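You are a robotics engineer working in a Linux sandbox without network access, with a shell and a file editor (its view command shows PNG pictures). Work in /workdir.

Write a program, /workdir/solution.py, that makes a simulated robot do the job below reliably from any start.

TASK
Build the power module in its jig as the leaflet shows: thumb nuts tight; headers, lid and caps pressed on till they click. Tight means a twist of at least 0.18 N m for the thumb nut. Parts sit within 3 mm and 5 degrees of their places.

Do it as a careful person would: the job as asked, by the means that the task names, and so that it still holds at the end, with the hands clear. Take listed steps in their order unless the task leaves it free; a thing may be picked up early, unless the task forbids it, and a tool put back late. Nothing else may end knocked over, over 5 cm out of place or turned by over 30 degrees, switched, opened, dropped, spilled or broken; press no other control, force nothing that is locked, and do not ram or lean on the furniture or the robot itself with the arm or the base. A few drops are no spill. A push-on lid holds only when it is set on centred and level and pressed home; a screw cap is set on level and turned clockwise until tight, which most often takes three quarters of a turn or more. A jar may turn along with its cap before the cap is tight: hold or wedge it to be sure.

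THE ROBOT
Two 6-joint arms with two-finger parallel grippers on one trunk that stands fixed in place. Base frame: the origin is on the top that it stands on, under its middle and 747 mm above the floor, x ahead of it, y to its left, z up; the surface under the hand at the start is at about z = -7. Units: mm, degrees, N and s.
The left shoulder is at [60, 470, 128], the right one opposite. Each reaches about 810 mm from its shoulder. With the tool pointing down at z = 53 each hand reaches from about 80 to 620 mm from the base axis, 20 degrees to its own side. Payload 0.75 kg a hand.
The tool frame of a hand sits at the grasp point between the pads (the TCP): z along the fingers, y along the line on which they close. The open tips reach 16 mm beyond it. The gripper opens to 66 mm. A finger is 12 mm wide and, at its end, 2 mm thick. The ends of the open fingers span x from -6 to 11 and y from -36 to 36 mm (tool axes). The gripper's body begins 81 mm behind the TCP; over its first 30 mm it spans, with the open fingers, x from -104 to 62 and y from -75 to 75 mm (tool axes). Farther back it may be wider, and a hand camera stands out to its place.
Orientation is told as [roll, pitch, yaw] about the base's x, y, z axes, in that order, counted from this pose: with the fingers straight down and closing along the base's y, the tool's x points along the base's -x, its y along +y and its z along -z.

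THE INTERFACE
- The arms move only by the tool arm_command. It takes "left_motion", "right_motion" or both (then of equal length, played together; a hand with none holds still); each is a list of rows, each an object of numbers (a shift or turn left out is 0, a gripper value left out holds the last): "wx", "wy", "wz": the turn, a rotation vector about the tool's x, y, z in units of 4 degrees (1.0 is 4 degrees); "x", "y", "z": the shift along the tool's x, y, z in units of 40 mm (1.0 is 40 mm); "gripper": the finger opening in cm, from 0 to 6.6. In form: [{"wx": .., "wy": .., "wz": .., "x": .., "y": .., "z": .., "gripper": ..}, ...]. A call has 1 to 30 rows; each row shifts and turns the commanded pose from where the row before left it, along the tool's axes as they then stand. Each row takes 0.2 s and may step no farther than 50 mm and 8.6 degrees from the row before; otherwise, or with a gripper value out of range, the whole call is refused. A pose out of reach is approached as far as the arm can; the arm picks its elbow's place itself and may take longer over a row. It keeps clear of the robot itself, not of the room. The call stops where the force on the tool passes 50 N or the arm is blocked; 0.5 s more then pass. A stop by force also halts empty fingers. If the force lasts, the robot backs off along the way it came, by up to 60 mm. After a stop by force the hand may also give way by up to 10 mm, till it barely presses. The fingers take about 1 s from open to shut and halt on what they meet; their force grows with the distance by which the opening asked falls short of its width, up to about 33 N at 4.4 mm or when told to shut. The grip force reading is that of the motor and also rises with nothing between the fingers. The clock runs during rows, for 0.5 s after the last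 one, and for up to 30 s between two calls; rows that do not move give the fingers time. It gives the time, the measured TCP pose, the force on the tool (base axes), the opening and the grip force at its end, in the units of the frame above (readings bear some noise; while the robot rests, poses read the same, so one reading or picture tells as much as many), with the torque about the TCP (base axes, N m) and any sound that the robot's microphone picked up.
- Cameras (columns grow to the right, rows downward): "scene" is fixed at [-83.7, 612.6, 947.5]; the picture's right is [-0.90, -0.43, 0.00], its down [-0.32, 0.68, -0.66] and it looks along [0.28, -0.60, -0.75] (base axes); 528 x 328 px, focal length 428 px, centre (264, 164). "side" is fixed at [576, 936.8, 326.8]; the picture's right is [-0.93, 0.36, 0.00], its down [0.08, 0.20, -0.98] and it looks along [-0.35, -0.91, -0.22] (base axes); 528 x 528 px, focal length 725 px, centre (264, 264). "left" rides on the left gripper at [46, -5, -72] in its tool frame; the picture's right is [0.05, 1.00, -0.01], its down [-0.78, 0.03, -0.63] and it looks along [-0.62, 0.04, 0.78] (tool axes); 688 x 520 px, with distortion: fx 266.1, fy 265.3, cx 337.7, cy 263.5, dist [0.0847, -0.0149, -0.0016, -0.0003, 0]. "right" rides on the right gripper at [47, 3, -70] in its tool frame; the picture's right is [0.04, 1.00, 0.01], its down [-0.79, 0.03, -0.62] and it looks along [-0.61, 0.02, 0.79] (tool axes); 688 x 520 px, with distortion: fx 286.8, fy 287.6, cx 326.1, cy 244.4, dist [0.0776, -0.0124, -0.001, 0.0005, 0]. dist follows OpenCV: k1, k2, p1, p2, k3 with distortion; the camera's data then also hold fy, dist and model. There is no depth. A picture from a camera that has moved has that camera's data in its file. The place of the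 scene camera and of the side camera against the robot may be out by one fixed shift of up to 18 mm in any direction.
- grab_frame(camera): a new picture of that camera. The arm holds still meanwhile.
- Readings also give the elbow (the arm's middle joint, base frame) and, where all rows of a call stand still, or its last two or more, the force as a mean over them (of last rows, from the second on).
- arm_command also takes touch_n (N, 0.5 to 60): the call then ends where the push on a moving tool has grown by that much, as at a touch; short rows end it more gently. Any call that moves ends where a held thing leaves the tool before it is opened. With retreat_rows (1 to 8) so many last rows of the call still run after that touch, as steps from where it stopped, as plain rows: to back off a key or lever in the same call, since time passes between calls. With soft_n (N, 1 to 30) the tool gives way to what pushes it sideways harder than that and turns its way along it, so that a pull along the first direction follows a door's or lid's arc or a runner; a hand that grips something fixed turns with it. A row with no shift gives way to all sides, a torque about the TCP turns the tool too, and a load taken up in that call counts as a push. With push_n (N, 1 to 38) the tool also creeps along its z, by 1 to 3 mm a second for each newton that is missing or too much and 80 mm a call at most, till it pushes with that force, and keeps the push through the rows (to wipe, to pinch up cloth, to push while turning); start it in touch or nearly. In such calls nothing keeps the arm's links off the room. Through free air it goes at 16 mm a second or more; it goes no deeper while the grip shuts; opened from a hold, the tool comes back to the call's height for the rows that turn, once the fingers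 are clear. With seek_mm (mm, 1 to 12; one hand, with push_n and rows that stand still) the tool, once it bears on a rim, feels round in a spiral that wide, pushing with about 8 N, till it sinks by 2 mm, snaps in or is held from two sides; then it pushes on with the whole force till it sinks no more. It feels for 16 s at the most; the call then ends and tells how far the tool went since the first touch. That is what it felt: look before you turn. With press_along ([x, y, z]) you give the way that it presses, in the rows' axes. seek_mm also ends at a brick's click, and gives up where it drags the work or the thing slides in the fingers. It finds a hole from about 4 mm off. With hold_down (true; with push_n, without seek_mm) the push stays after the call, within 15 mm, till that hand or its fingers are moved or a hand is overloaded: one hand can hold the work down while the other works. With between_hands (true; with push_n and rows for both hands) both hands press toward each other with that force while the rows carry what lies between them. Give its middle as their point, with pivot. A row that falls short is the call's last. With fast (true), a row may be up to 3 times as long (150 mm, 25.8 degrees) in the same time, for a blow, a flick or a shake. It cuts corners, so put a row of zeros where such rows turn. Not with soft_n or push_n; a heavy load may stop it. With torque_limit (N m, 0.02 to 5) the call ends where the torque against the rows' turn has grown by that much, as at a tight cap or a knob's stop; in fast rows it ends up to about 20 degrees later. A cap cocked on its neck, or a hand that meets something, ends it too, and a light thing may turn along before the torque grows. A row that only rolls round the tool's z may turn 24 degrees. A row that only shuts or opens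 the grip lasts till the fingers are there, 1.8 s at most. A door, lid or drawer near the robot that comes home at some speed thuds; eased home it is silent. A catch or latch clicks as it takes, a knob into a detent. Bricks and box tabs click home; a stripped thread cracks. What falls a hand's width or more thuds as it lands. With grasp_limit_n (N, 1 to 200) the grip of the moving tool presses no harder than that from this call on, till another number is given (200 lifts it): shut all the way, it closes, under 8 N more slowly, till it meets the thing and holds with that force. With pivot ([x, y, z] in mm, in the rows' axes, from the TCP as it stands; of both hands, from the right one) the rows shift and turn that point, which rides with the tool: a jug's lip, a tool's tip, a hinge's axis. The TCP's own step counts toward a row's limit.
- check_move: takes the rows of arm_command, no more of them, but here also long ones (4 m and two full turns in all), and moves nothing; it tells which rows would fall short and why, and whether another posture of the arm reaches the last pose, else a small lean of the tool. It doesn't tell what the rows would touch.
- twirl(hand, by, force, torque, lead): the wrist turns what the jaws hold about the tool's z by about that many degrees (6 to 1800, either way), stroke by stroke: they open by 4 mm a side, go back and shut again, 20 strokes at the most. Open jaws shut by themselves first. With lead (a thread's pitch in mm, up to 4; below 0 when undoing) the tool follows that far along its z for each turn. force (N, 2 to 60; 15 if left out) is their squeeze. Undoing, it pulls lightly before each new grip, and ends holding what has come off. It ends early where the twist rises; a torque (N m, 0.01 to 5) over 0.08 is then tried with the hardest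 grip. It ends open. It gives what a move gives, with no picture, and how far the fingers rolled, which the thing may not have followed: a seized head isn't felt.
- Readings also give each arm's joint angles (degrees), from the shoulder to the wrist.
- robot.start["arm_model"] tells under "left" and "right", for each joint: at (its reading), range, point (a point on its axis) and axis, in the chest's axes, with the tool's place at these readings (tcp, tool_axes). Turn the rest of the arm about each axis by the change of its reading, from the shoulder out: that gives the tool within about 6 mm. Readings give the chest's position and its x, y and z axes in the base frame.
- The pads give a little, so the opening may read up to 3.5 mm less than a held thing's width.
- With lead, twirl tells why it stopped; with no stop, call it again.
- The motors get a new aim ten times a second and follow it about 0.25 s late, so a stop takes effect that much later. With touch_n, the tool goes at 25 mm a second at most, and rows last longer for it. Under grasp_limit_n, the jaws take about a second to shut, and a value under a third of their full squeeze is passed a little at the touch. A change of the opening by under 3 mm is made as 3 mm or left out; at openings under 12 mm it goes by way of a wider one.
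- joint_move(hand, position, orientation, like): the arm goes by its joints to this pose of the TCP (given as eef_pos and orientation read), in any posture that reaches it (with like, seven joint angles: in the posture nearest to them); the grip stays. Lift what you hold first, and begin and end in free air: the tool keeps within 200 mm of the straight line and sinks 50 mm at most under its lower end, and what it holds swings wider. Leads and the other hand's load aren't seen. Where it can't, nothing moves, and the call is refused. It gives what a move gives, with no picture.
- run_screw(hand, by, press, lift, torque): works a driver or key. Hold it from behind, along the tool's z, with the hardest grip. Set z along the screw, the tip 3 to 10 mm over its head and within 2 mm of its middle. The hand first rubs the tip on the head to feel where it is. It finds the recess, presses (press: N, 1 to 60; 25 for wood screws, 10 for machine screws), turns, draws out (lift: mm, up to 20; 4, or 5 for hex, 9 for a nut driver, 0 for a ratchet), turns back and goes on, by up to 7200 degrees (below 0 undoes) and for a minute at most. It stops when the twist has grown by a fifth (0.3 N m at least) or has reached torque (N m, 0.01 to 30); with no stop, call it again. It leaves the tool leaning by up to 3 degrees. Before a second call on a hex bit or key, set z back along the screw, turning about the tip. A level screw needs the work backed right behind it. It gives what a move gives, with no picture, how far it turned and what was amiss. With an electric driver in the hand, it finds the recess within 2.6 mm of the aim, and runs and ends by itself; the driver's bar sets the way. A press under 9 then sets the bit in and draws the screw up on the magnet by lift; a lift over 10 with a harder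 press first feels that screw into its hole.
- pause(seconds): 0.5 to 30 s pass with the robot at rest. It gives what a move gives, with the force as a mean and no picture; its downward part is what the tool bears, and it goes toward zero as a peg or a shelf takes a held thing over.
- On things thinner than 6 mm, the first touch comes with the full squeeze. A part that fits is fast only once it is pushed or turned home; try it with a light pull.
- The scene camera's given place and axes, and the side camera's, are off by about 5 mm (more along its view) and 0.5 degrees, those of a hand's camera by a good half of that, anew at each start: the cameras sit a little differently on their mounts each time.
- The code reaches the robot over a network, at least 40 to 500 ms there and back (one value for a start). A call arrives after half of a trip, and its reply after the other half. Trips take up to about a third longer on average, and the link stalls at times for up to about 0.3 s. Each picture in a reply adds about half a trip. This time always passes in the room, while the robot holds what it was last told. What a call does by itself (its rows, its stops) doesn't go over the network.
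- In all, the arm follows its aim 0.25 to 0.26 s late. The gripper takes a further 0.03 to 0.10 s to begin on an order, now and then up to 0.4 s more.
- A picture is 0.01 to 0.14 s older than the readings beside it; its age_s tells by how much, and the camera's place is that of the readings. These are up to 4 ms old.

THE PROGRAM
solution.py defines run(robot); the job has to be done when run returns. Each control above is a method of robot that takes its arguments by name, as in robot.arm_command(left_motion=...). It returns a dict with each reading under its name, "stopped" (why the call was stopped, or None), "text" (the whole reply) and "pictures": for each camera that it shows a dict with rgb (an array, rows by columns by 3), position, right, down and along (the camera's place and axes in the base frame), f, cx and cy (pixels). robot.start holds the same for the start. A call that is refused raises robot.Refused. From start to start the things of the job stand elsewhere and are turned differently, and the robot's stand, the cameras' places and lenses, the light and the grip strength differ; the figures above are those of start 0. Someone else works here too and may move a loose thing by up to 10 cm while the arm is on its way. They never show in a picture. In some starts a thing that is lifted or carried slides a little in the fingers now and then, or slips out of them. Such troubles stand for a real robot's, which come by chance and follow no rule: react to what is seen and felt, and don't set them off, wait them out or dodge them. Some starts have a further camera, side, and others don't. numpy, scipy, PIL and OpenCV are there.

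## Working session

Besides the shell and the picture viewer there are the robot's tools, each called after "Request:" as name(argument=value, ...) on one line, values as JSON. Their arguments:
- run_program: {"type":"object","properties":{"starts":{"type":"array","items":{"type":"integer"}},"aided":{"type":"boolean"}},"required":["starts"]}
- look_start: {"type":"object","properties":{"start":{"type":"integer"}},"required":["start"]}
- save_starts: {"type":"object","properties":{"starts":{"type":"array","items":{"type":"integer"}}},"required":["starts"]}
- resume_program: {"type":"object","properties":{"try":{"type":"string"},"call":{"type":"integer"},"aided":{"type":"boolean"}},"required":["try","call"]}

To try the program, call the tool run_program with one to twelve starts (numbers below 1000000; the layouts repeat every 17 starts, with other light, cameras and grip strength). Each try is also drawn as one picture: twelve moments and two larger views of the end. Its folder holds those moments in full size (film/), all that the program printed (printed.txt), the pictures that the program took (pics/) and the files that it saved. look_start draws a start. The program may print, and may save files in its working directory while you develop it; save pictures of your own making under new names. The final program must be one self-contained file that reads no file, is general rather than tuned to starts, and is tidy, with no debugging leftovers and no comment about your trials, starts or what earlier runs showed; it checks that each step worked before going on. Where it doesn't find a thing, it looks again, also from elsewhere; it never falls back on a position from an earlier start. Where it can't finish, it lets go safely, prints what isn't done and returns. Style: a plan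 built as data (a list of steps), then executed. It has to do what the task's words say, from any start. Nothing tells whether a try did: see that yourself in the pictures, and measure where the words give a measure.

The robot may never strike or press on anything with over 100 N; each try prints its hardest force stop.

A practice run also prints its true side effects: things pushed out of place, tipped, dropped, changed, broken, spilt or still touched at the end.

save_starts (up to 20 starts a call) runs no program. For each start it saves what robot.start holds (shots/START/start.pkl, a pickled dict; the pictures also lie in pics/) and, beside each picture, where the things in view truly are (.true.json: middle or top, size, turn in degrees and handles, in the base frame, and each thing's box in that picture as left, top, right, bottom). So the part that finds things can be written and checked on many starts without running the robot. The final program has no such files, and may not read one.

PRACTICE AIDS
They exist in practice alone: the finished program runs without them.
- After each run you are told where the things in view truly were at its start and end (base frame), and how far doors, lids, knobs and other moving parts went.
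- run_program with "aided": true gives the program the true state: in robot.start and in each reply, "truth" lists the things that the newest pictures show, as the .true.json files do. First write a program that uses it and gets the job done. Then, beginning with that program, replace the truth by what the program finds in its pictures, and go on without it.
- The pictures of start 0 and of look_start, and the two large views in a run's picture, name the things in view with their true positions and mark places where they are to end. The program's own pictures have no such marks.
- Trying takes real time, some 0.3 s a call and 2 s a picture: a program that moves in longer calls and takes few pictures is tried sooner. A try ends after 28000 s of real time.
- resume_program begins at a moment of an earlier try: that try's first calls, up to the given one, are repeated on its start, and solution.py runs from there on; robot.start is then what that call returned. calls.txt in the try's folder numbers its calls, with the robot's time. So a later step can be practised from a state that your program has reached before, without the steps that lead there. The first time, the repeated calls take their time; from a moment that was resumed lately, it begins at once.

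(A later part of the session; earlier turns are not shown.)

```bash
cd /workdir && cat src/80* src/82*
```

```text
# ---------------------------------------------------------------- choosing a grasp

PAD = np.array([3.6, 0, 12])        # where the fingers bear on a part, in tool axes
ALL_ROUND, LEANS = np.arange(0, 360, 15), np.arange(-60, 61, 7.5)

# How a model may be taken: its width there, the points between the pads, and the hand's turns and leans
# from straight down when the model rests in the given way.
Grip = namedtuple('Grip', 'width points turns leans rest', defaults=(ALL_ROUND, LEANS, UPRIGHT))
GRIPS = {
    'plate': [Grip(53.8, [(x, 0, z) for x in (0, -8, 8) for z in (0, 2, 4.2)], (0, 180), LEANS[5:-5])],
    'housing': [Grip(54, [(x, 0, z) for x in (0, -17, 17) for z in (8, 12)], (0, 180), LEANS[5:-5])],
    'nut': [Grip(26.4, [(0, 0, 27.5)]), Grip(26.4, [(0, 0, 28.5)], (0, 180), LEANS[4:-4:2], ON_EDGE),
            Grip(35.1, [(0, 0, 17.5)], (90, 270), LEANS[4:-4:2], ON_EDGE),
            Grip(26.4, [(0, 0, 27.5)], ALL_ROUND, (-52.5, -45, -37.5, 0, 37.5, 45, 52.5), ON_HEAD),
            Grip(14.9, [(0, 0, 13)], ALL_ROUND, (-45, 0, 45), ON_HEAD)],
    'substrate': [Grip(11.8, [(0, 8, 26)]), Grip(11.8, [(0, 8, 22)], ALL_ROUND, (-120, -100, -80, 80, 100, 120))],
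    'header': [Grip(18.1, [(0, y, 19) for y in (0, 1, 2, 3, 4)], (90, 270)), Grip(7.9, [(0, 0, 19)], (0, 180)),
               Grip(18.1, [(0, y, z) for y in (1.5, 3) for z in (7, 13, 20)], (90, 270), LEANS[4:-4:2], LYING),
               Grip(26.1, [(x, y, 13) for y in (1.5, 3) for x in (-4, 0, 4)], (0, 180), LEANS[4:-4:2], LYING),
               Grip(7.9, [(2, 0, 13)], (0, 180), LEANS[4:-4:2], ON_EDGE)],
    'lid': [Grip(41.5, [(x, 0, z) for x in (-17.25, 17.25, -46, 46) for z in (12.5, 14.5)], (0, 180), LEANS[5:-5])],
    'cap': [Grip(18.9, [(0, 0, 7), (0, 0, 9)]), Grip(18.9, [(0, 0, 6.5)], (0, 180), LEANS[2:-2:2], ON_EDGE),
            Grip(18.9, [(0, 0, 6.5)], ALL_ROUND, (-45, 45), ON_HEAD)],
}
REGRASP_COST = 4        # how much awkwardness it is worth to save setting a part down on the way


@dataclass(eq=False)
class Grasp:
    part: Part
    arm: Arm
    hold: np.ndarray        # the part's pose in tool axes
    width: float
    origin: np.ndarray      # the place that the part is taken from
    target: np.ndarray      # the place that it is taken to
    final: bool             # false if it is only set down there for a better grasp
    cost: float


def holds_of(bench, part):
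    """Every way to hold a part: its poses in tool axes, the widths, and how much each is disliked."""
    holds, widths, dislike = [], [], []
    for width, points, turns, leans, rest in GRIPS[part.kind.model]:
        turn, point, lean = grid(turns, range(len(points)), leans)
        at = np.array(points)[point.astype(int)]
        hand = spin('z', turn * DEG) @ spin('y', lean * DEG) @ DOWN @ shift(-PAD)
        holds.append(inv(shift(at * bench.scale) @ inv(rest) @ hand))
        widths.append(0 * turn + width * bench.scale)
        dislike.append(np.linalg.norm((at - points[0]) * [.03, .3, .3], axis=1))
    return np.vstack(holds), np.concatenate(widths), np.concatenate(dislike)


def strain(arm, tools):
    """How awkward these tool poses are for an arm; infinite where it can't come to them or leave them."""
    poses = np.array([shift(-8 * Z) @ tools, shift(45 * Z) @ tools, tools @ shift(-55 * Z)])
    shoulder = arm.shoulder[:2, 3]
    reach, corner = poses[..., :2, 3] - HAND * poses[..., :2, 2] - shoulder, [TRUNK_FRONT, 0] - shoulder
    nearest = np.minimum(reach @ corner / (reach ** 2).sum(-1), 1)[..., None] * reach
    spare = np.minimum(spare_travel(arm.solve(poses)), (np.linalg.norm(nearest - corner, axis=-1) - 55) / 2).min(0)
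    lean = angle_between(tools[..., :3, 2], -Z) / DEG
    return np.where(spare > 2, (lean / 25) ** 2 + (np.maximum(20 - spare, 0) / 8) ** 2, np.inf)


def crowding(bench, tools, opening, part):
    """How near the hand comes to other things at these poses and on its way there; infinite if it touches."""
    balls = hand_balls(min(opening, 66))
    body = balls[balls[:, 3] > 4]
    balls = np.vstack([balls, body - [0, 0, 28, 0], body - [0, 0, 55, 0]])
    gaps = bench.distance(apply(tools, balls[:, :3]), [part]) - balls[:, 3] - np.clip(-balls[:, 2] / 16, 0, 6)
    return np.where((gaps > 0).all(1), (np.maximum(4 - gaps, 0) ** 2).sum(1) / 60, np.inf)


def seen_end_on(arm, part, holds):
    """A cost for the holds in which the camera looks along a tall part, and so can't tell its tilt."""
    eyes = apply(inv(holds), arm.eye[None, :3, 3])[:, 0] - part.shape.middle
    return 9 * np.clip((32 - angle_between(eyes, Z) / DEG) / 12, 0, 1) * (part.shape.high[2] > part.shape.high[0])


def free_spots(bench, part, count=12):
    """Level spots that are clear of everything and easy to reach."""
    radius = np.linalg.norm(part.shape.high - part.shape.low) / 2 + 8
    reach, angle = grid(np.linspace(0, radius, 4), around(16))
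    spots = np.c_[tuple(grid(np.arange(100, 480, 25), np.arange(-450, 451, 25), bench.top + np.array([0, 5.4])))]
    discs = spots[:, None] + np.c_[reach * np.cos(angle), reach * np.sin(angle), 0 * angle]
    borne = bench.distance(discs - Z, bench.parts).max(1) < 0
    clear = np.min([bench.distance(discs + height * Z, [part]).min(1) for height in (2, 12)], 0) > 1
    spots = spots[borne & clear]
    awkward = np.hypot(spots[:, 0] - 300, abs(spots[:, 1]) - 170) - 8 * bench.distance(spots + 45 * Z, [part])
    chosen = []
    for spot in spots[np.argsort(awkward)]:
        if len(chosen) < count and all(np.linalg.norm(spot - other) > 70 for other in chosen):
            chosen.append(spot)
    return chosen


def stopovers(bench, part):
    """Places where a part can be set down for a new grasp."""
    rests = [rest for rest in part.kind.rests if abs(rest[2, :3]).max() > .999]
    for spot, rest in itertools.product(free_spots(bench, part), rests):
        height = -apply(rest, part.shape.skin - part.shape.middle)[:, 2].min()
        yield from shift(spot + height * Z) @ spin('z', around(12)) @ rest @ shift(-part.shape.middle)


def cheapest_way(bench, part, targets, between=()):
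    """The first grasp on the best way of a part to any of the targets, over any places between; None if there is none."""
    holds, widths, dislike = holds_of(bench, part)
    places, to_tool = [part.place, *targets, *between], inv(holds)
    costs = np.full((len(places), 2, len(holds)), np.inf)
    for cost, place in zip(costs, places):
        tools = place @ to_tool
        usable = (abs(tools[:, 2, 1]) < .42) & (tools[:, 2, 2] < -.49)
        cost[:, usable] = [strain(arm, tools[usable]) + 10 * tools[usable, 2, 1] ** 2 for arm in bench.arms]
    costs[1:1 + len(targets)] += seen_end_on(bench.busy, part, holds)
    links_, is_target = costs.reshape(len(places), -1), np.isin(np.arange(len(places)) - 1, range(len(targets)))
    carry = REGRASP_COST + np.tile(dislike, 2) + part.failures * np.random.default_rng(part.failures).exponential(3, 2 * len(holds))
    checked = set()
    while True:
        to_go = np.where(is_target, 0, np.inf)
        for _ in range(3):
            onward = links_ + to_go[:, None]
            totals = links_ + carry + onward.min(0)
            to_go = np.where(is_target, 0, totals.min(1))
        if np.isinf(to_go[0]):
            return None
        way = [0]
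        while not is_target[way[-1]]:
            way.append(onward[:, totals[way[-1]].argmin()].argmin())
        if checked.issuperset(way):
            arm, hold = divmod(totals[0].argmin(), len(holds))
            return Grasp(part, bench.arms[arm], holds[hold], widths[hold], part.place, places[way[1]], len(way) == 2, to_go[0])
        for index, width in itertools.product(set(way) - checked, set(widths)):
            usable = np.isfinite(costs[index]).any(0) & (widths == width)
            opening = width + (8 if is_target[index] else 12)
            costs[index][:, usable] += crowding(bench, places[index] @ to_tool[usable], opening, part)
        checked.update(way)


def choose_grasp(bench, part, place):
    """How to take a part on its way to a place: straight there if that is easy, else over a stopover."""
    turn_to_rest(part)
    direct = cheapest_way(bench, part, turned(part, place))
    if direct and direct.cost < 2.5 * REGRASP_COST:
        return direct
    return cheapest_way(bench, part, turned(part, place), stopovers(bench, part))


def turned(part, place):
    """All places that are as good as this one, by the part's symmetry."""
    return place @ spin('z', around(part.kind.symmetry))


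def nearest_turn(part, place):
    """Of the places as good as this one, that which is turned most like the part now."""
    turn = inv(place) @ part.place
    angle, notch = np.arctan2(turn[1, 0] - turn[0, 1], turn[0, 0] + turn[1, 1]), 2 * np.pi / part.kind.symmetry
    return place @ spin('z', angle if part.kind.symmetry > 2 else notch * round(angle / notch))


def turn_to_rest(part):
    """Turns a part by its symmetry, which changes nothing, so that it is most like one of its rests."""
    if part.kind.symmetry > 2:
        part.place = part.place @ spin('z', np.arctan2(part.place[2, 1], part.place[2, 0]))
    elif part.kind.symmetry == 2 and part.place[2, :2].sum() < 0:
        part.place = part.place @ spin('z', np.pi)
# ---------------------------------------------------------------- looking closely, and searching

def nearest_arm(bench, point):
    return min(bench.arms, key=lambda arm: np.linalg.norm(arm.base[:3, 3] - point) - 60 * (arm is bench.busy))


def close_look(bench, arm, part, count=2):
    """Pictures of a part from near by, each from another side."""
    size, pictures = np.linalg.norm(part.shape.high - part.shape.low), []
    postures = bench.viewpoints(arm, part.middle, 110 + size * np.array([.5, 1.2, 1.2]) + [0, 0, 70], (0, 20, 40), around(8))
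    sides = (arm.tool_at(postures) @ arm.eye)[:, :3, 3] - part.middle
    if arm.opening < 60:
        arm.grip(66)
    for _ in range(min(count, len(postures))):
        apart = np.min([0 * sides[:, 0] + .9] + [angle_between(sides, old.camera[:3, 3] - part.middle) for old in pictures], 0)
        bench.travel(arm, postures[np.argmin(abs(postures - arm.joints).max(1) + np.linalg.norm(sides, axis=1) / 50 - 4 * apart)])
        pictures.append(arm.photograph())
    return pictures


def search(bench, name):
    """Looks for a missing part round where it was lost and, unless another will do for now, all over the bench."""
    near = [(part.middle, distance) for part in bench.lost if part.name == name for distance in (200, 280)][-2:]
    survey = [(np.array([x, y * sign, 0]), distance) for distance in (220, 300) for sign in BOTH for x, y in SURVEY]
    for index, (target, distance) in enumerate(near + survey):
        if name not in bench.missing() or index >= len(near) and bench.loose(name):
            return
        target = np.r_[target[:2], bench.top]
        arm = nearest_arm(bench, target)
        arm.grip(66)
        pictures = [look_down(bench, arm, target, distance, slants) for slants in ((0, 15, 30), (25, 40))]
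        discover(bench, list(filter(None, pictures)))


def rest_on_floor(bench, part):
    """Takes out a small error in a loose part's height, by setting it on what lies under it."""
    skin = apply(part.place, part.shape.skin)
    lowest = skin[skin[:, 2] < skin[:, 2].min() + 1.5]
    floor = max(bench.floor(point, 0) for point in lowest[::1 + len(lowest) // 6])
    gap = lowest[:, 2].mean() - floor
    if abs(gap) < 2:
        part.place = shift(-.7 * gap * Z) @ part.place


def pins_shown(picture, face, scale):
    """How clearly a header's end face shows its row of four pins."""
    colours = picture.colours_at(sheet(face, 14.4 * scale, 4.2 * scale, .18 * scale))
    colours = cv2.GaussianBlur(np.nan_to_num(colours), (1, 0), sigmaX=.1, sigmaY=2.5)
    colours -= cv2.blur(colours, (20, 1))
    ripple = np.linalg.norm((colours * np.exp(2j * np.pi * np.arange(colours.shape[1]) / 20)[:, None]).mean(1), axis=1)
    return (1.41 * ripple ** 2 / (np.linalg.norm(colours.std(1), axis=1) + .01)).max()


def top_shown(picture, part, end, scale):
    """How clearly a picture shows the top of a header or cap at this end; sure from 2 on."""
    view = View(picture, picture.camera)
    seen, reverse = [fit(part.shape, place, [view], (1, 1, .5, 1, 1, 2), (4, 3, 2)) for place in (end, end @ part.flip)]
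    if part.name == 'cap':
        return 1.2 + 10 * (seen.score - reverse.score)
    return pins_shown(picture, seen.place @ shift(part.shape.high * Z), scale)


def check_ends(bench, arm, part):
    """Looks at a part's ends, and turns its model round if its top is at the other one."""
    ends, signs = (part.place, part.place @ part.flip), [1.2, 1.2]
    postures = bench.viewpoints(arm, part.middle, (115, 135, 160), (0, 35, 50), around(16), 12)
    eyes = (arm.tool_at(postures) @ arm.eye)[:, :3, 3]
    others = [*bench.fixtures.values(), *bench.neighbours(part)]
    for index, end in enumerate(ends):
        face = end @ shift(part.shape.high * Z)
        askew = angle_between(eyes - face[:3, 3], face[:3, 2])
        effort = np.linalg.norm(eyes - face[:3, 3], axis=1) / 40 + 4 * askew + .4 * abs(postures - arm.joints).max(1)
        choice = next((k for k in np.argsort(effort) if askew[k] < 62 * DEG and not hidden_by(others, face[None, :3, 3], eyes[k], 1)[0]), None)
        if choice is not None and max(signs) < 2:
            bench.travel(arm, postures[choice])
            signs[index] = top_shown(arm.photograph(), part, end, bench.scale)
            snap('end%.1f' % signs[index], DEV['picture'], part.shape, end)  #D
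    print('  ends', np.array(signs))  #D
    part.place, part.ends_known = ends[np.argmax(signs)], max(signs) > 2


def inspect(bench, arm, part):
    """Measures a loose part from near by; gives the pictures."""
    pictures = close_look(bench, arm, part)
    views = views_of(bench, part, pictures)
    found = measure(bench, part, views, (3, 3, 2, 5, 5, 8), slide=10)
    if part.name == 'cap' and not part.ends_known:
        part.place = part.place @ part.flip
        found = max(found, measure(bench, part, views, (3, 3, 2, 5, 5, 8), slide=10), key=lambda found: found.score)
    print('  inspect', part.name, robot_n(), round(found.score, 2), len(views), untwist(inv(part.place) @ found.place) / U6)  #D
    for view in views: snap('insp%.2f' % found.score, view.picture, part.shape, found.place)  #D
    if found.score < GOOD_FIT:
        bench.lose(part)
        discover(bench, pictures)
        raise Trouble(f'the {part.name} is not where it was')
    part.place, part.score = found.place, max(found.score, SURE_FIT)
    return pictures


def aligned_view(bench, picture):
    """The view of a picture, its camera shifted by what the jig and the housing on it tell."""
    view, information, pull = View(picture, picture.camera), np.eye(3), np.zeros(3)
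    things = [bench.fixtures['jig']] + bench.neighbours(bench.fixtures['jig'], 130)
    for thing in things:
        if thing.name == 'jig' or thing.name == 'housing' and thing.seated:
            others = [other for other in things if other is not thing]
            found = fit(thing.shape, thing.place, [view], (1.5, 1.5, 1, .01, .01, .01), (4, 3, 2), others)
            print('    align', thing.name, round(found.score, 2), found.count, found.place[:3, 3] - thing.place[:3, 3])  #D
            if found.score > .6:
                information = information + found.information[:3, :3] / 10
                pull += found.information[:3, :3] / 10 @ (thing.place - found.place)[:3, 3]
    return View(picture, shift(np.linalg.solve(information, pull)) @ view.camera, .2)


def look_at_seat(bench, arm, part, seat):
    """Measures a part on the jig; gives how far it is beside and over its seat, and how far it is turned."""
    views = [aligned_view(bench, picture) for picture in close_look(bench, arm, part)]
    starts = [part.place] + [shift(height * Z) @ nearest_turn(part, seat) for height in (0, 3, 6)]
    found = max((fit(part.shape, start, views, (2, 2, 4, 4, 4, 3), (6, 4, 3, 2, 2), bench.neighbours(part)) for start in starts),
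                key=lambda found: found.score * found.count / (found.count + 10))
    part.place = found.place
    off = untwist(inv(nearest_turn(part, seat)) @ part.place)
    print('  seat', part.name, robot_n(), round(found.score, 2), found.count, off / U6)  #D
    for view in views: snap('seat%.2f' % found.score, view.picture, part.shape, found.place, view.camera, others=bench.neighbours(part))  #D
    if found.score < .42:
        bench.lose(part)
        raise Trouble(f'the {part.name} is not on its seat')
    return np.linalg.norm(off[:2]), off[2], np.linalg.norm(off[3:]) / DEG
```

```bash
cd /workdir && cat src/85* src/90*
```

```text
# ---------------------------------------------------------------- taking a part and setting it down

WEIGHTS = {'plate': 2.7, 'housing': .5, 'nut': .6, 'lid': .5, 'substrate': .35}
METAL = ('plate', 'nut', 'substrate')


def pick(bench, grasp, pictures):
    """Takes a part, after a last look at it from just before it."""
    arm, part = grasp.arm, grasp.part
    bench.travel(arm, arm.solve(part.place @ inv(grasp.hold) @ shift(-50 * Z)))
    picture = arm.photograph()
    still_there = measure(bench, part, [View(picture, picture.camera)], (2, 2, 1, 2, 2, 3), (5, 4, 3, 2))
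    print('  last look', robot_n(), round(still_there.score, 2), untwist(inv(part.place) @ still_there.place) / U6)  #D
    snap('last%.2f' % still_there.score, picture, part.shape, still_there.place)  #D
    if still_there.score < .4:
        raise Trouble(f'the {part.name} seems to have been moved')
    part.place = measure(bench, part, views_of(bench, part, pictures + [picture]), (2, 2, 2, 3, 3, 4), (3, 2, 2)).place
    rest_on_floor(bench, part)
    arm.grip(grasp.width + 12)
    tool = part.place @ inv(grasp.hold)
    arm.line(shift(9 * Z) @ tool @ shift(-8 * Z), step=14, rest=0)
    arm.come_down(tool, PAD, 1.2, 3)
    before = arm.tool  #D
    arm.grip(0, grasp_limit_n=200 if part.name in METAL else 25)
    if arm.opening > grasp.width + 2:
        arm.relax()
        arm.grip(0)
    print('  gripped', robot_n(), arm.opening, 'of', round(grasp.width, 1), arm.reply[arm.side + '_gripper_force'], untwist(inv(before) @ arm.tool) / U6)  #D
    if not -4.5 < arm.opening - grasp.width < 2:
        raise Trouble(f'the fingers missed the {part.name}')
    grasp.hold = shift(apply(inv(arm.tool) @ tool, PAD) * [1, 0, 1] - PAD) @ grasp.hold
    bench.held, arm.payload = grasp, WEIGHTS.get(part.name, 0.)
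    arm.line(shift(40 * Z) @ arm.tool)


def measure_in_hand(bench, picture):
    """Finds how the held part sits in the fingers, where it may have slid."""
    grasp, part, view = bench.held, bench.held.part, View(picture, picture.arm.eye)
    found = fit(part.shape, grasp.hold, [view], [.01] * 6, [2])
    settled = fit(part.shape, grasp.hold, [view], (.3, .3, .3, .5, 1, .5), (6, 4, 3, 2, 2))
    found = settled if settled.score > found.score + .03 else found
    for angle in (0, -10, 10, -22, 22) if found.score < .72 else ():
        start = shift(PAD) @ spin('y', angle * DEG) @ shift(-PAD) @ grasp.hold
        slid = fit(part.shape, start, [view], (1, .4, 1, 1, 3, 1), (8, 6, 4, 3, 2, 2), slide=24)
        found = slid if slid.score > found.score + .08 else found
    print('  in hand', robot_n(), round(found.score, 2), found.count, apply(found.place, part.shape.middle) - apply(grasp.hold, part.shape.middle), untwist(found.place @ inv(grasp.hold))[3:] / DEG)  #D
    snap('hand%.2f' % found.score, picture, part.shape, found.place, picture.arm.eye)  #D
    if found.score < .45:
        raise Trouble(f'the {part.name} does not sit in the fingers as it should')
    grasp.hold = found.place
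    part.place = grasp.arm.tool @ grasp.hold


def carry(bench, place):
    arm = bench.held.arm
    bench.travel(arm, arm.solve(place @ inv(bench.held.hold)))


def release(bench):
    grasp, arm = bench.held, bench.held.arm
    grasp.part.place, bench.held, arm.payload = arm.tool @ grasp.hold, None, 0.
    arm.relax()
    arm.grip(grasp.width + 8)
    arm.line(arm.tool @ shift(-45 * Z))


def set_down(bench, place):
    """Sets the held part down on the bench."""
    arm = bench.held.arm
    carry(bench, shift(30 * Z) @ place)
    with contextlib.suppress(Trouble):
        measure_in_hand(bench, arm.photograph())
    arm.come_down(shift(2.5 * Z) @ place @ inv(bench.held.hold), PAD, 1.5, 2)
    arm.nudge(((place - arm.tool @ bench.held.hold)[2, 3] - 2) * Z)
    print('  set down', robot_n(), untwist(inv(place) @ arm.tool @ bench.held.hold) / U6)  #D
    release(bench)


def sight_seat(bench, seat):
    """Where the held part has to go, in the arm's own reckoning, from one picture of both."""
    picture = bench.held.arm.photograph()
    measure_in_hand(bench, picture)
    return nearest_turn(bench.held.part, picture.camera @ inv(aligned_view(bench, picture).camera) @ seat)


def lower(grasp, seat, entry, guided):
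    """Lowers the held part bit by bit into its seat; gives the height over it that was reached.

    Where it stalls too early, but below the height from which its seat guides it, it is wiggled.
    """
    def height():
        return (grasp.arm.tool @ grasp.hold - seat)[2, 3]

    arm, asked = grasp.arm, height()
    while height() > entry.goal + 1:
        before, travel = height(), min(height() - entry.goal + 1.5, 5)
        arm.nudge(-travel * Z)
        asked -= travel
        print('    at', robot_n(), untwist(inv(seat) @ grasp.arm.tool @ grasp.hold) / U6, grasp.arm.reply[grasp.arm.side + '_wrist_force'], round(height() - asked, 1))  #D
        if before - height() < .45 * travel:
            stalled = height()
            if entry.enough < stalled < guided:
                ease = max(stalled - asked - 3, 0)
                arm.nudge(ease * Z)
                asked += ease
                for angle in (.85, 1.4):
                    if stalled - height() < .6:
                        arm.wiggle(angle)
                        print('    at', robot_n(), untwist(inv(seat) @ grasp.arm.tool @ grasp.hold) / U6, grasp.arm.reply[grasp.arm.side + '_wrist_force'], 'wiggled')  #D
            if stalled - height() < .6:
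                break
    return height()


def insert(bench, seat, entry):
    """Lowers the held part into its seat, until it may be let go."""
    grasp, arm = bench.held, bench.held.arm
    carry(bench, shift((entry.first - entry.goal + 20) * Z) @ grasp.target)
    for attempt, beside in enumerate(.8 * np.array([0 * X, 0 * X, X, -X, Y, -Y, 0 * X])):
        aim = sight_seat(bench, seat)
        arm.come_down(shift(beside + (entry.first + 3) * Z) @ aim @ inv(grasp.hold), grasp.hold[:3, 3], .45, 5)
        height = lower(grasp, aim, entry, entry.first + (-3.5 if attempt < 5 else 3))
        if height <= entry.enough:
            return
        arm.nudge(10 * Z)
        arm.line(shift((entry.first + 9 - height) * Z) @ arm.tool, step=5)
    raise Trouble(f'the {grasp.part.name} does not go into its seat')


def stand_over(bench, part, point, tip, opening, turns):
    """Brings a hand, pointing down, just over the pose with its tip at a point of a seated part; gives arm and pose."""
    tools = shift(point) @ spin('z', turns + np.arctan2(part.place[1, 0], part.place[0, 0])) @ DOWN @ shift(-tip)
    costs = [strain(arm, tools) + abs(np.nan_to_num(arm.solve(tools)[:, 5])) / 3 + (arm is not bench.busy) for arm in bench.arms]
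    costs = np.array(costs) + np.minimum(crowding(bench, tools, opening, part), 50)
    arm, turn = divmod(costs.argmin(), len(turns))
    arm, tool = bench.arms[arm], tools[turn]
    bench.travel(arm, arm.solve(shift(40 * Z) @ tool))
    arm.grip(opening, grasp_limit_n=200)
    arm.line(shift(15 * Z) @ tool, rest=0)
    return arm, tool


def recover(bench):
    """After a mishap: puts back what the hand still holds, and takes the hand up clear."""
    grasp, arm = bench.held, bench.busy
    arm.relax()
    if grasp and arm.opening > 3:
        arm.line(shift(35 * Z) @ arm.tool, step=5)
        set_down(bench, grasp.origin)
    elif grasp:
        grasp.part.place, bench.held, arm.payload = arm.tool @ grasp.hold, None, 0.
        bench.lose(grasp.part)
    if bench.clearance(arm, arm.joints[None])[0] < 12:
        arm.grip(arm.opening + 10)
        ways_out = [shift(up * Z) @ arm.tool @ shift(-back * Z) for up, back in ((15, 30), (30, 0), (0, 30))]
        arm.line(max(ways_out, key=lambda tool: min(spare_travel(arm.solve(tool)), 0)))


def withdraw(bench):
    """Ends with both hands empty and clear of the work."""
    recover(bench)
    bench.park(*bench.arms)
# ---------------------------------------------------------------- the plan and its steps

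class Step(namedtuple('Step', 'action name seat')):
    """What is done, to which part, and where that sits on the jig's block at nominal size."""

    def __str__(self):
        return f'{self.action.__name__.replace("_", " ")} the {self.name}'


TIGHT = .18         # N m
THREAD_PITCH = 1.
STROKE = 270        # degrees that the wrist turns a nut in one grip

# Heights of a model over its seat: where it first meets it, where it is brought, and where it may be let go if it stalls.
Entry = namedtuple('Entry', 'first goal enough')
ENTRIES = {'plate': (20.5, 0, 1.6), 'housing': (16.5, 0, 1.6), 'nut': (10.5, 5.8, 7.4), 'substrate': (16, 0, 1.6),
           'header': (7.6, 1.6, 3.2), 'lid': (27.5, 12, 16), 'cap': (10.2, 1.7, 3.3)}

# How far beside and over its seat a model may lie, and how far turned, before it is fastened.
LOOSE_FIT = {'nut': (2.2, 8, 12), 'header': (2.2, 3.4, 7), 'lid': (3.3, 4.5, 4), 'cap': (2.2, 3.5, 7)}


def seat_of(bench, step):
    """The step's seat in the base frame; what goes into the housing follows where that truly sits."""
    block = bench.fixtures['jig'].place @ shift(BED * bench.scale * Z)
    housing = [part.place for part in bench.parts if part.name == 'housing' and part.seated]
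    if housing and step.name not in ('plate', 'housing', 'nut'):
        block = block @ twist(untwist(inv(block) @ housing[0]) * [1, 1, 0, 0, 0, 1])
    return block @ shift(np.multiply(step.seat, bench.scale))


def part_on(bench, step):
    """The part of the step's kind that is on its seat, rightly or not, if any."""
    return next((part for part in bench.parts if part.name == step.name
                 and np.linalg.norm((part.place - seat_of(bench, step))[:2, 3]) < 6), None)


def take(bench, name, target):
    """Gets a part of this kind into a hand, so held that it can be brought to the target."""
    search(bench, name)
    if not bench.loose(name):
        raise GiveUp(f'no {name} was found')
    part = min(bench.loose(name), key=lambda part: np.linalg.norm(part.middle - target[:3, 3]))
    for _ in range(5):
        arm = nearest_arm(bench, part.middle)
        pictures = inspect(bench, arm, part)
        if part.kind.model in ('header', 'cap') and not part.ends_known:
            check_ends(bench, arm, part)
        grasp = choose_grasp(bench, part, target)
        if not grasp:
            raise Trouble(f'there is no way to take the {name}')
        print('  grasp', grasp.arm.side, round(grasp.cost, 1), grasp.final, 'leans', [round(angle_between((p @ inv(grasp.hold))[:3, 2], -Z) / DEG) for p in (grasp.origin, grasp.target)], part.middle, grasp.target[:3, 3])  #D
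        pick(bench, grasp, pictures if grasp.arm is arm else inspect(bench, grasp.arm, part))
        if grasp.final:
            return grasp
        set_down(bench, grasp.target)
    raise Trouble(f'the {name} could not be turned the right way')


def sits_right(bench, part, seat):
    """Whether a part is seen to lie in its seat, ready to be fastened."""
    return np.less(look_at_seat(bench, bench.busy, part, seat), LOOSE_FIT.get(part.kind.model, (2.2, 1.8, 4))).all()


def set_in(bench, step):
    entry = Entry(*np.multiply(ENTRIES[KINDS[step.name].model], bench.scale))
    part, seat = part_on(bench, step), seat_of(bench, step)
    if not (part and (part.seated or sits_right(bench, part, seat))):
        part = take(bench, step.name, shift(entry.goal * Z) @ seat).part
        part.failures += 1
        insert(bench, seat, entry)
        release(bench)
        if not sits_right(bench, part, seat):
            raise Trouble(f'the {step.name} does not sit right')
    part.seated = True
    return part


def turn_until_snug(arm, friction, free_turn):
    """One stroke on the nut in the fingers, in short steps beyond its free turn; true as soon as it resists."""
    turned_by = 0
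    while turned_by < STROKE:
        angle = 90 if turned_by + 90 < free_turn else 22.5
        arm.roll(angle)
        turned_by += angle
        if arm.twist_felt > friction + .1:
            print('    snug', robot_n(), round(arm.twist_felt - friction, 2), 'beyond free', round(turned_by - free_turn))  #D
            return True
    return False


def firm_twist(arm, friction):
    """Turns the nut in the fingers on in small steps; gives the twist that it has borne three times."""
    twists = [0., 0., 0.]
    while len(twists) < 24 and sorted(twists)[-3] < 1.5 * TIGHT:
        arm.roll(1.5)
        twists.append(arm.twist_felt - friction)
    print('    twists', robot_n(), np.array(twists[3:]), round(friction, 2))  #D
    return sorted(twists)[-3]


def tighten(bench, step):
    nut, seat = set_in(bench, step), seat_of(bench, step)
    free_turn = ((nut.place - seat)[2, 3] - 1.3) * 360 / THREAD_PITCH
    arm, tool = stand_over(bench, nut, apply(seat, 21 * bench.scale * Z), TIP * Z, 44, around(24))
    wound_back, readings = tool @ spin('z', -140 * DEG - arm.solve(tool)[5]), []
    for _ in range(4):
        arm.roll(3)
        readings.append(arm.twist_felt)
    friction, twist_borne, snug = np.mean(readings), 0., False
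    for strokes in range(16):
        arm.come_down(wound_back, TIP * Z, 1.5, 2)
        arm.grip(0, grasp_limit_n=200 if snug else 20)
        if arm.opening < 20:
            break
        if snug:
            twist_borne = firm_twist(arm, friction)
        snug = twist_borne > .08 if snug else turn_until_snug(arm, friction, free_turn - strokes * STROKE)
        arm.relax()
        arm.grip(44)
        if twist_borne > 1.15 * TIGHT:
            break
    print('  tight after', strokes, round(twist_borne, 2))  #D
    arm.line(shift(45 * Z) @ arm.tool)
    if look_at_seat(bench, arm, nut, seat)[1] > 1.8 or twist_borne < 1.15 * TIGHT:
        raise Trouble('the nut is not yet tight on the housing')


def press_home(bench, step):
    part, seat = set_in(bench, step), seat_of(bench, step)
    opening = PITCH * bench.scale - 2 if step.name == 'lid' else 0
    top = apply(part.place, part.shape.high * Z)
    turns = around(12) if step.name == 'cap' else np.radians([75, 90, 105, 255, 270, 285])
    arm, tool = stand_over(bench, part, top + 3 * Z, TIP, opening, turns)
    arm.come_down(tool, TIP, .9, 3)
    clicks = arm.clicks
    arm.nudge(-4 * Z)
    for _ in range(14):
        if arm.clicks > clicks or arm.force_felt > 43:
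            break
        arm.nudge((top - apply(arm.tool, TIP)) * [1, 1, 0] - .4 * Z, 4)
        print('    press', robot_n(), apply(arm.tool, TIP) - top, arm.reply[arm.side + '_wrist_force'])  #D
    clicked, pressed_hard = arm.clicks > clicks, arm.force_felt > 38
    arm.relax()
    arm.line(shift(30 * Z) @ arm.tool)
    beside, over, turn = look_at_seat(bench, arm, part, seat)
    if not clicked: print('RES no click', robot_n(), step.name, round(over, 1))  #D
    part.seated = beside < 2.5 and turn < 5 and (clicked and over < 2.5 or pressed_hard and over < .6)
    if not part.seated:
        raise Trouble(f'the {step.name} has not clicked home')


def make_plan(headers):
    """The leaflet's steps, given its headers from left to right."""
    parts = [('plate', (0, 0, 0), None), ('housing', (0, 0, 4), None)]
    parts += [('nut', (k * STUD_X, 0, 10), tighten) for k in BOTH]
    parts += [('substrate', (k * PITCH, 6.5, 4), None) for k in THREE]
    parts += [(name, (k * PITCH, -20.4, 12.4), press_home) for k, name in zip(THREE, headers)]
    parts += [('lid', (0, 6.2, 13.2), press_home)]
    parts += [('cap', (k * PITCH, 14.7, 30.5), press_home) for k in THREE]
    return [Step(action, name, seat) for name, seat, fasten in parts for action in (set_in, fasten) if action]


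def get_ready(bench):
    """Looks over the bench and reads the leaflet; gives the plan."""
    pictures = look_round(bench)
    plan = make_plan(read_leaflet(bench, pictures))
    discover(bench, pictures)
    bench.unknown_height = 0.
    return plan


def persevere(bench, what, action, *arguments):
    """Does something, and after any trouble tries it anew."""
    for attempt in range(8):
        try:
            if attempt:
                recover(bench)
            return action(bench, *arguments)
        except Trouble as trouble:
            print(f'{what}: {trouble}')
            print('RES', robot_n(), what, str(trouble)[:90])  #D
            if attempt >= DEV.get('tries', 9): break  #D
    raise GiveUp(f'"{what}" went wrong time and again')


def run(robot):
    bench, to_do = Bench(robot), ['everything']
    try:
        to_do = persevere(bench, 'get ready', get_ready)
        while to_do:
            persevere(bench, to_do[0], to_do[0].action, to_do[0])
            del to_do[0]
        print('The power module is built.')
    except GiveUp as reason:
        print(f'Given up, as {reason}. Not done:', ', '.join(map(str, to_do)))
    with contextlib.suppress(GiveUp):
        persevere(bench, 'withdraw', withdraw)
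```

```bash
cd /workdir && cat lg.sh; cat tl.py; cat a28.py; cat dev/*.py; grep -n "REFUSED\|RES" runs/022_start34/out.txt | cut -c1-400
```

```text
#!/bin/bash
# lg.sh RUN [pattern to drop]
grep -v -E "^    down|align|STATE|stops so far: [0-9]+, the hardest at [0-9]+ N$|${2:-zzzz}" /workdir/runs/$1/out.txt | sed -E 's/ +/ /g; s/\[ /[/g; s/; the commanded pose is now the measured one//; s/arm_command: //' | cut -c1-170
"""tl.py RUN lo hi : tool tip per call, in jig frame"""
from a10 import *
d,lo,hi=sys.argv[1],int(sys.argv[2]),int(sys.argv[3])
b=state(d)[0];L=calls('runs/'+d);J=b.fixtures['jig'].place
n0=int(sorted(glob.glob(f'runs/{d}/state_*.pkl'))[0][-8:-4]) if L[0][2]['clock']>5 else 0
for n in range(lo,min(hi+1,len(L)+n0)):
    name,kw,r=L[n-n0]
    if name=='grab_frame' or 'refused' in r: continue
    side=kw.get('hand') or ('left' if 'left_motion' in kw else 'right');a=b.arms[side=='right'];a.note(r)
    rows=kw.get(side+'_motion',[]);what='J' if name=='joint_move' else 'g%.0f'%(rows[0]['gripper']*10) if 'gripper' in rows[0] else 'r%d'%len(rows)
    print(n,side[0],what,apply(inv(J)@a.tool,TIP*Z).round(1),'lean %.1f'%(angle_between(a.tool[:3,2],-Z)/DEG),'j5 %.0f'%(a.joints[5]/DEG),a.opening,r[side+'_wrist_force'],'%.2f'%a.twist_felt)
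from a10 import *
def at(d,n):
    fs=sorted(glob.glob(f'runs/{d}/state_*.pkl'));k=max(i for i,f in enumerate(fs) if int(f[-8:-4])<=n)
    b,h,k=state(d,k);L=calls('runs/'+d)
    for a in b.arms: a.note([r for _,_,r in L[:n+1] if 'left_eef_pos' in r][-1])
    return b,make_plan(h)[k]
if __name__=='__main__':
  for d,n in (('019_start10',595),('019_start13',619)):
    b,step=at(d,n);arm=b.arms[1];part=b.loose(step.name)[0];part.place=seat_of(b,step)
    size=np.linalg.norm(part.shape.high - part.shape.low)
    postures = b.viewpoints(arm, part.middle, 110 + size * np.array([.5, 1.2, 1.2]) + [0, 0, 70], (0, 20, 40), around(8))
    sides = (arm.tool_at(postures) @ arm.eye)[:, :3, 3] - part.middle
    o=np.argsort(abs(postures - arm.joints).max(1) + np.linalg.norm(sides, axis=1) / 50)
    print(d,arm.joints/DEG,b.clearance(arm,arm.joints[None]),len(o),arm.tool[:3,2:].T)
    for k in o[:6]:
        try: b.route(arm,postures[k]);r='ok'
        except Trouble as e: r=e
        print(postures[k]/DEG,r,b.clearance(arm,np.linspace(arm.joints,postures[k],8)))
    fr=arm.frames_at(arm.joints);balls=hand_balls(66)
    for t in [*b.fixtures.values(),*b.parts]:
        g=min((t.shape.distance(apply(inv(t.place)@fr[6],balls[:,:3]))-balls[:,3]).min(),t.shape.distance(apply(inv(t.place)@fr[2],np.outer([120,180,240],Z))).min()-36)
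        if g<25: print(t.name,round(g,1))
import pickle, time, sys, traceback
np.set_printoptions(precision=2, suppress=True, linewidth=220)
cv2.setNumThreads(1)
class Logged:
    """Passes calls on to the robot and records them (pictures without pixels; the harness saves those)."""
    def __init__(self, robot):
        self.robot, self.start, self.Refused, self.n = robot, robot.start, robot.Refused, 0
        self.f = open('calls.pkl', 'wb'); self.dump('start', {}, robot.start); self.clock = 0
    def dump(self, name, kw, r):
        r = {**r, 'pictures': {c: {k: v for k, v in p.items() if k != 'rgb'} for c, p in r.get('pictures', {}).items()}}
        pickle.dump((name, kw, r), self.f); self.f.flush()
    def __getattr__(self, name):
        def call(**kw):
            self.n += 1
            try: r = getattr(self.robot, name)(**kw)
            except self.Refused as e:
                print('REFUSED', name, e); self.dump(name, kw, {'refused': str(e)}); raise
            self.dump(name, kw, r); self.clock = r.get('clock', self.clock)
            odd = [l for l in r.get('text', '').split('\n') if l and not l.startswith(('left_', 'right_', 'clock', 'chest', 'left joints', 'right joints'))]
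            if odd and name != 'grab_frame': print('   #%d %s:' % (self.n, name), ' | '.join(odd))
            return r
        return call
import builtins
def print(*a, **k):
    with open('out.txt', 'a') as f: builtins.print(*a, file=f, **k)
    if a and str(a[0]).startswith(('RES', 'REFUSED')): builtins.print(*a, **k)
def run(robot):
    global ROBOT
    start = int(os.getcwd().split('start')[-1].split('_')[0])
    k = 0
    try:
        if robot.start['clock'] > 5:
            bench, headers, *k = resume(robot, {start: FROM[start][:2]}); k = FROM[start][2] if len(FROM[start]) > 2 else k[0]
            bench.shapes = {name: model(kind.model, bench.scale) for name, kind in KINDS.items()}
            for p in bench.parts: p.shape = bench.shapes[p.name]
            if 'patch' in DEV:
                for a in bench.arms: a.note(robot.start); a.relax()
                exec(DEV['patch'], globals(), dict(bench=bench, step=make_plan(headers)[k]))
        else:
            robot = ROBOT = Logged(robot)
            bench = Bench(robot)
            headers = [s.name for s in persevere(bench, 'get ready', get_ready) if 'header' in s.name][::2]
            print('RES', ''.join(h[0] for h in headers), 'missing', bench.missing(GOOD_FIT), 'scale %.3f' % bench.scale)
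        plan = make_plan(headers)
        for k in range(k, min(len(plan), DEV.get('until', 99))):
            step = plan[k]; DEV['step'] = step.name
            if step.name.split()[-1] in DEV.get('skip', ()): continue
            save_state(bench, headers, k); print('==', k, step, step.seat)
            persevere(bench, step, step.action, step)
        save_state(bench, headers, k + 1)
        withdraw(bench)
        print('RES done', robot_n(), ROBOT.clock, 'cpu', round(time.process_time()))
    except GiveUp as e: print('RES gave up at', k, e)
    except Exception: print('RES crash', traceback.format_exc()[-900:])
DEV = {}
U6 = np.array([1, 1, 1, DEG, DEG, DEG])
def robot_n(): return '#%d' % ROBOT.n
def _state(self): return {k: v for k, v in self.__dict__.items() if k != 'robot'}
def draw(p, items, k=2, camera=None, others=()):
    im = cv2.resize(p.rgb[..., ::-1], None, fx=k, fy=k, interpolation=cv2.INTER_CUBIC)
    return im
def snap(tag, p, shape, place, camera=None, size=260, others=()):
    u = visible_edges(View(p, p.camera if camera is None else camera), shape, place, others)[1]
    with open('fits.pkl', 'ab') as f: pickle.dump((tag, getattr(p, 'n', 0), p.arm.side, place, p.camera if camera is None else camera, DEV.get('step')), f)
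    if not len(u): return
    c = (u.min(0) + u.max(0)) / 2; r = np.ptp(u, axis=0).max() * .6 + 25; k = size / 2 / r
    M = np.array([[-k, 0, size / 2 + k * c[0]], [0, -k, size / 2 + k * c[1]]])
    im = cv2.warpAffine(np.ascontiguousarray(p.rgb[..., ::-1]), M, (size, size), flags=cv2.INTER_CUBIC)
    for q in u @ M[:, :2].T + M[:, 2]: cv2.circle(im, tuple(np.rint(q * 16).astype(int)), 9, (255, 0, 255), -1, cv2.LINE_AA, 4)
    cv2.putText(im, '%d %s' % (ROBOT.n, tag), (3, 14), 0, .5, (0, 255, 255))
    os.makedirs('snaps', exist_ok=True); cv2.imwrite('snaps/%04d_%d_%s.jpg' % (ROBOT.n, len(os.listdir('snaps')), tag), im, [1, 92])
class _P(pickle.Pickler):
    def persistent_id(self, o):
        if o is ROBOT: return 'ROBOT'
        if isinstance(o, type) and globals().get(o.__name__) is o and o.__module__ == Arm.__module__: return o.__name__
class _U(pickle.Unpickler):
    def persistent_load(self, k): return globals()[k]
def save_state(*things):
    with open('state_%04d.pkl' % ROBOT.n, 'wb') as f: _P(f).dump(things)
    print('STATE', ROBOT.n, 'clock', ROBOT.clock, 'cpu', round(time.process_time()))
def load_state(path):
    ROBOT.n = int(path[-8:-4])
    return _U(open('/workdir/' + path, 'rb')).load()
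def resume(robot, table):
    global ROBOT
    ROBOT = Logged(robot); start = int(os.getcwd().split('start')[-1].split('_')[0]); DEV['start'] = start
    d, n = table[start]
    return load_state('runs/%s_start%d/state_%04d.pkl' % (d, start, n))
def odd(r): return ' | '.join(l for l in r['text'].split('\n') if l and not l.startswith(('left', 'right', 'chest')))

_photo = Arm.photograph
def _ph(self):
    p = DEV["picture"] = _photo(self); p.n = ROBOT.n
    return p
Arm.photograph = _ph
def find_jig(bench, picture):
    hsv = cv2.cvtColor(picture.smooth, cv2.COLOR_RGB2HSV)
    mask = cv2.inRange(hsv, (14, 90, 90), (38, 255, 255))
    n, lab, st, cen = cv2.connectedComponentsWithStats(mask)
    shape = model('jig', bench.scale); view = View(picture, picture.camera); ef = cv2.GaussianBlur(picture.edge_field(), (0, 0), 1.5)
    best = None
    for k in range(1, n):
        if not 25 < st[k, 4] < 900: continue
        p = picture.on_level(cen[k], bench.top + 10)[0]
        if np.isnan(p).any() or np.hypot(*p[:2]) > 520: continue
        G = shift([p[0], p[1], bench.top]) @ spin('z', around(90)) @ shift(np.array([65, 38.3, 0]) * bench.scale)
        for g in sweep(shape, G, view, ef, 3, 1):
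            f = fit(shape, g, [view], (15, 15, 15, 4, 4, 6), (7, 5, 4, 3, 2, 2))
            print('jig?', p, round(f.score, 2), f.count)
            if f.count > 110 and f.score > .6 and (best is None or f.score > best.score): best = f
    return best

def run(robot):
    robot = Logged(robot); t0 = time.process_time()
    bench = Bench(robot); bench.top = -4.
    left, right = bench.arms
    for arm in bench.arms: arm.resync()
    bench.fixtures['leaflet'] = Thing('leaflet', model('leaflet', 1.), shift([370, 0, 0]) @ spin('z', -90 * DEG) @ spin('x', 63 * DEG))
    cal = Calibration(bench)
    for target in ([250, 0, 0], [220, 80, 0], [220, -80, 0], [320, 0, 0]):
        V = bench.viewpoints(left, target, (290,), (0, 15, 30), around(8))
        T = left.tool_at(V); bench.travel(left, V[np.argmax(-T[:, 0, 0] - T[:, 2, 2] - .3 * abs(V - left.joints).max(1))])
        pic = left.photograph(); f = find_jig(bench, pic)
        if f: break
    cal.begin(f.place); cal.add(pic)
    bench.fixtures['leaflet'] = Thing('leaflet', Shape([Solid(box(560, 310, 0, 155), -200, 0)], [], 30), bench.fixtures['jig'].place @ shift([0, 165, 0]) @ spin('x', 63 * DEG))
    for arm in bench.arms:
        tray = arm.side + ' tray'
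        cal.take_views(arm, ['jig'] * 5 + [tray] * 3 + ['jig'] * 3)
        print(arm.side, robot.n, robot.clock, round(time.process_time() - t0), len(cal.sightings))
        for x, y in ((70, 130), (260, 60), (430, 60), (500, 330), (380, 430), (270, 300), (100, 290)):
            t = np.array([x, y * arm.sign, 0])
            V = bench.viewpoints(arm, t, (290,), (0, 15, 30, 45), around(8))
            if not len(V): print('no view', t); continue
            C = arm.tool_at(V) @ arm.eye
            bench.travel(arm, V[np.argmin(2 * angle_between(C[:, :3, 3] - t, Z) + abs(V - arm.joints).max(1))])
            cal.add(arm.photograph()); print('survey', robot.n)
        t = apply(bench.fixtures['jig'].place, [-60 * arm.sign + 40, 230, 40])
        V = bench.viewpoints(arm, t, (270,), (35, 50, 60), around(24)); T = arm.tool_at(V); C = T @ arm.eye; N = bench.fixtures['leaflet'].place
        bench.travel(arm, V[np.argmin(2 * angle_between(C[:, :3, 3] - t, N[:3, 2]) + abs(T[:, :3, 0] @ N[:3, 0]) + .2 * abs(V - arm.joints).max(1))])
        arm.photograph(); print('leaflet', robot.n)
    m = cal.finish()
    print([(s.picture.arm.side[0], s.name[0], round(v)) for s, v in zip(cal.sightings, m)])
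    U = np.r_[1, 1, 1, [DEG] * 9, 1, 1, 1, [DEG] * 3]; sd = np.sqrt(np.diag(cal.covariance))
    for k, arm in enumerate(bench.arms): print(arm.errors / U)
    J = bench.fixtures['jig'].place
    print('RES top %.2f s %.4f(%.4f)' % (bench.top, bench.scale, sd[40]), J[:2, 3], round(cal.values[39] / DEG, 1), *[np.r_[(untwist(inv(J) @ cal.landmark(n)[0]) / U[:6])[[0, 1, 5]], 100 * cal.landmark(n)[1]] for n in list(LANDMARKS)[1:]], 'cpu', round(time.process_time() - t0), 'clock', robot.clock)
    pickle.dump((cal.values, [a.mount for a in bench.arms]), open('cal.pkl', 'wb'))
def look_seated(bench, arm, part, seat):
    arm.grip(66)
    views = [aligned_view(bench, p) for p in close_look(bench, arm, part, 2)]
    f = fit(part.shape, part.place, views, (2, 2, 5, 3, 3, 3), (6, 4, 3, 2, 2), bench.neighbours(part)); part.place = f.place; part.seated = True
    J = bench.fixtures['jig'].place
    print('RES', part.name, robot_n(), 'seated %.2f' % f.score, untwist(inv(nearest_turn(part, seat)) @ f.place) / U6, 'nominal', apply(inv(J), f.place[:3, 3]) / bench.scale - BED * Z)
    for v in views: snap('seat', v.picture, part.shape, f.place, v.camera)
def run(robot):
    global ROBOT
    robot = ROBOT = Logged(robot)
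    bench = Bench(robot)
    pictures = look_round(bench); headers = read_leaflet(bench, pictures); discover(bench, pictures)
    print('RES', headers, bench.missing(), bench.scale)
    bench.unknown_height = 0; save_state(bench, headers)
    # data on the headers' ends
    for part in [p for p in bench.parts if 'header' in p.name]:
        arm = min(bench.arms, key=lambda a: np.linalg.norm(a.base[:3, 3] - part.middle)); pics = []
        b = np.arctan2(part.place[1, 2], part.place[0, 2])
        for slants, bearing in (((50, 40, 30), b), ((0, 10), b), ((50, 40, 30), b + np.pi)):
            V = bench.viewpoints(arm, part.middle, (115, 135, 160), slants, bearing + np.array([0, .3, -.3]), 10)
            if not len(V): continue
            E = (arm.tool_at(V) @ arm.eye)[:, :3, 3] - part.middle
            bench.travel(arm, V[np.argmin(np.linalg.norm(E, axis=1) / 50 + 4 * abs(angle_between(E, Z) - slants[0] * DEG) + .3 * abs(V - arm.joints).max(1))])
            pics.append(arm.photograph()); print('HEADERVIEW', part.name, robot.n)
        if len(pics) > 1: part.place = measure(bench, part, [View(p, p.camera, .4) for p in pics], (2, 2, 2, 4, 4, 4)).place
    save_state(bench, headers)
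    J, s = bench.fixtures['jig'].place, bench.scale
    DEV['nostall'] = 1
    for name, at, entry in (('plate', (0, 0, 0), 20.5), ('housing', (0, 0, 4), 16.5), ('nut', (72, 0, 10), 10.5)):
        print('==', name)
        seat = J @ shift((np.array(at) + BED * Z) * s); best = None
        for part in [p for p in bench.parts if p.name == name]:
            level_across(part); g = best_grasp(bench, part, turned(part, seat))
            if g and (not best or g.cost < best[1].cost): best = part, g
        if not best: break
        part, grasp = best; arm = grasp.arm
        pics = close_look(bench, arm, part, 2)
        f = measure(bench, part, views_of(bench, part, pics), (2, 2, 2, 4, 4, 4)); print('  close', f.score, untwist(inv(part.place) @ f.place) / U6); part.place = f.place
        pick(bench, part, grasp, pics)
        insert(bench, grasp, entry * s, 0)
        save_state(bench, headers, grasp)
        release(bench, arm, grasp.width)
        look_seated(bench, arm, part, seat); save_state(bench, headers)
def run(robot):
    bench, headers, grasp = resume(robot, {0: ('010', 129), 1: ('010', 128), 5: ('010', 123)})
    arm, (part, hold) = grasp.arm, bench.held
    def show(t): print('RES', t, untwist(inv(grasp.target) @ arm.tool @ hold) / U6, arm.reply[arm.side + '_wrist_force'], odd(arm.reply))
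    show('start')
    for k in range(2):
        try: arm.command([{'x': 0.}] * 2, push_n=10, seek_mm=4, press_along=(arm.aim[:3, :3].T @ -Z).tolist())
        except Trouble as e: pass
        show('seek')
    p = arm.photograph(); measure_in_hand(bench, arm, p); hold = bench.held[1]; show('pic')
    arm.aim = arm.reading
    arm.line(shift(32 * Z) @ arm.tool, step=5); show('up')
    def jm(q):
        aim = arm.shoulder @ links(q - SAG * weight_torques(links(q), arm.payload))[-1]; turn = aim @ DOWN
        angles = np.arctan2(turn[2, 1], turn[2, 2]), -np.arcsin(turn[2, 0]), np.arctan2(turn[1, 0], turn[0, 0])
        try: arm.note(ROBOT.joint_move(hand=arm.side, position=aim[:3, 3].tolist(), orientation=np.degrees(angles).tolist(), like=list(arm.reply[arm.side + '_joint angles']))); arm.aim = aim
        except ROBOT.Refused: pass
    off = np.zeros(6)
    for h in (35, 30, 26, 24, 22, 22):
        tool = shift(h * Z) @ grasp.target @ inv(hold); goal = arm.solve(tool); back = arm.solve(shift(10 * Z) @ tool) - goal
        back = np.where(back < 0, -1, 1) * (abs(back) + np.array([.9, 1.5, 1.2, .5, .5, 1]) * DEG); back[[0, 5]] = abs(back[[0, 5]])
        jm(goal + off + back); jm(goal + off); show('jm %d' % h); off += goal - arm.joints
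def tighten(bench, step):
    nut, seat = part_on(bench, step), seat_of(bench, step)
    head = apply(seat, 23 * bench.scale * Z)
    arm = stand_over(bench, nut, head, TIP * Z, 36, around(24))
    aim = arm.joints_read_at(arm.aim)
    def show(t, pic=0):
        tr = ''
        if pic:
            T = [t for t in ROBOT.grab_frame(camera=arm.side)['truth'] if t['name'] == 'thumb nut'] if 1 else 0
            tr = [(t['yaw'], t['centre'][2]) for t in T if np.linalg.norm(np.array(t['centre']) - head) < 30]
        print('   ', t, 'j5 %.1f' % (arm.joints[5] / DEG), 'tw %.2f' % arm.twist_felt, arm.opening, (apply(arm.tool, TIP * Z) - head).round(1), tr)
    for stroke in range(12):
        arm.jump(np.r_[aim[:5], -135 * DEG])
        arm.grip(0, grasp_limit_n=18)
        try:
            for k in range(3):
                arm.roll(90, 18, torque_limit=.07)
                if arm.twist_felt > .2: raise Trouble
            show('roll', 1)
        except Trouble:
            show('stop', 1)
            if stroke > 3: break
        arm.grip(36)
    for depth in (18, 24):
        arm.grip(40); arm.relax(); arm.line(shift(20 * Z) @ arm.tool)
        tool = shift(apply(seat, depth * bench.scale * Z)) @ spin('z', np.arctan2(-arm.tool[1, 0], -arm.tool[0, 0])) @ DOWN @ shift(-TIP * Z)
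        arm.come_down(tool, TIP * Z, .9)
        arm.grip(0, grasp_limit_n=200); show('grip', 1)
        for k in range(12):
            arm.roll(1.5, 2); show('slow', 1)
            if arm.twist_felt > .6: break
    arm.relax(); show('relax', 1)
    arm.grip(40); show('open', 1)
    arm.line(shift(40 * Z) @ arm.tool)
    look_at_seat(bench, arm, nut, seat)
22:RES bgy missing ['substrate'] scale 0.953
238:REFUSED joint_move it found no way there; nothing moved
240:REFUSED joint_move it found no way there; nothing moved
243:REFUSED joint_move it found no way there; nothing moved
246:RES #678 set in the substrate the right arm stopped: stopped (right hand): the arm was blocked (hand on the robot's body
259:REFUSED joint_move it found no way there; nothing moved
261:REFUSED joint_move it found no way there; nothing moved
266:RES #695 set in the substrate the right arm stopped: stopped (right hand): the arm was blocked (hand on the robot's body
279:REFUSED joint_move it found no way there; nothing moved
281:REFUSED joint_move it found no way there; nothing moved
284:REFUSED joint_move it found no way there; nothing moved
286:REFUSED joint_move it found no way there; nothing moved
292:RES #716 set in the substrate the fingers missed the substrate
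305:REFUSED joint_move it found no way there; nothing moved
307:REFUSED joint_move it found no way there; nothing moved
310:REFUSED joint_move it found no way there; nothing moved
312:REFUSED joint_move it found no way there; nothing moved
316:REFUSED joint_move it found no way there; nothing moved
976:RES done #1199 1677.2 cpu 76
```

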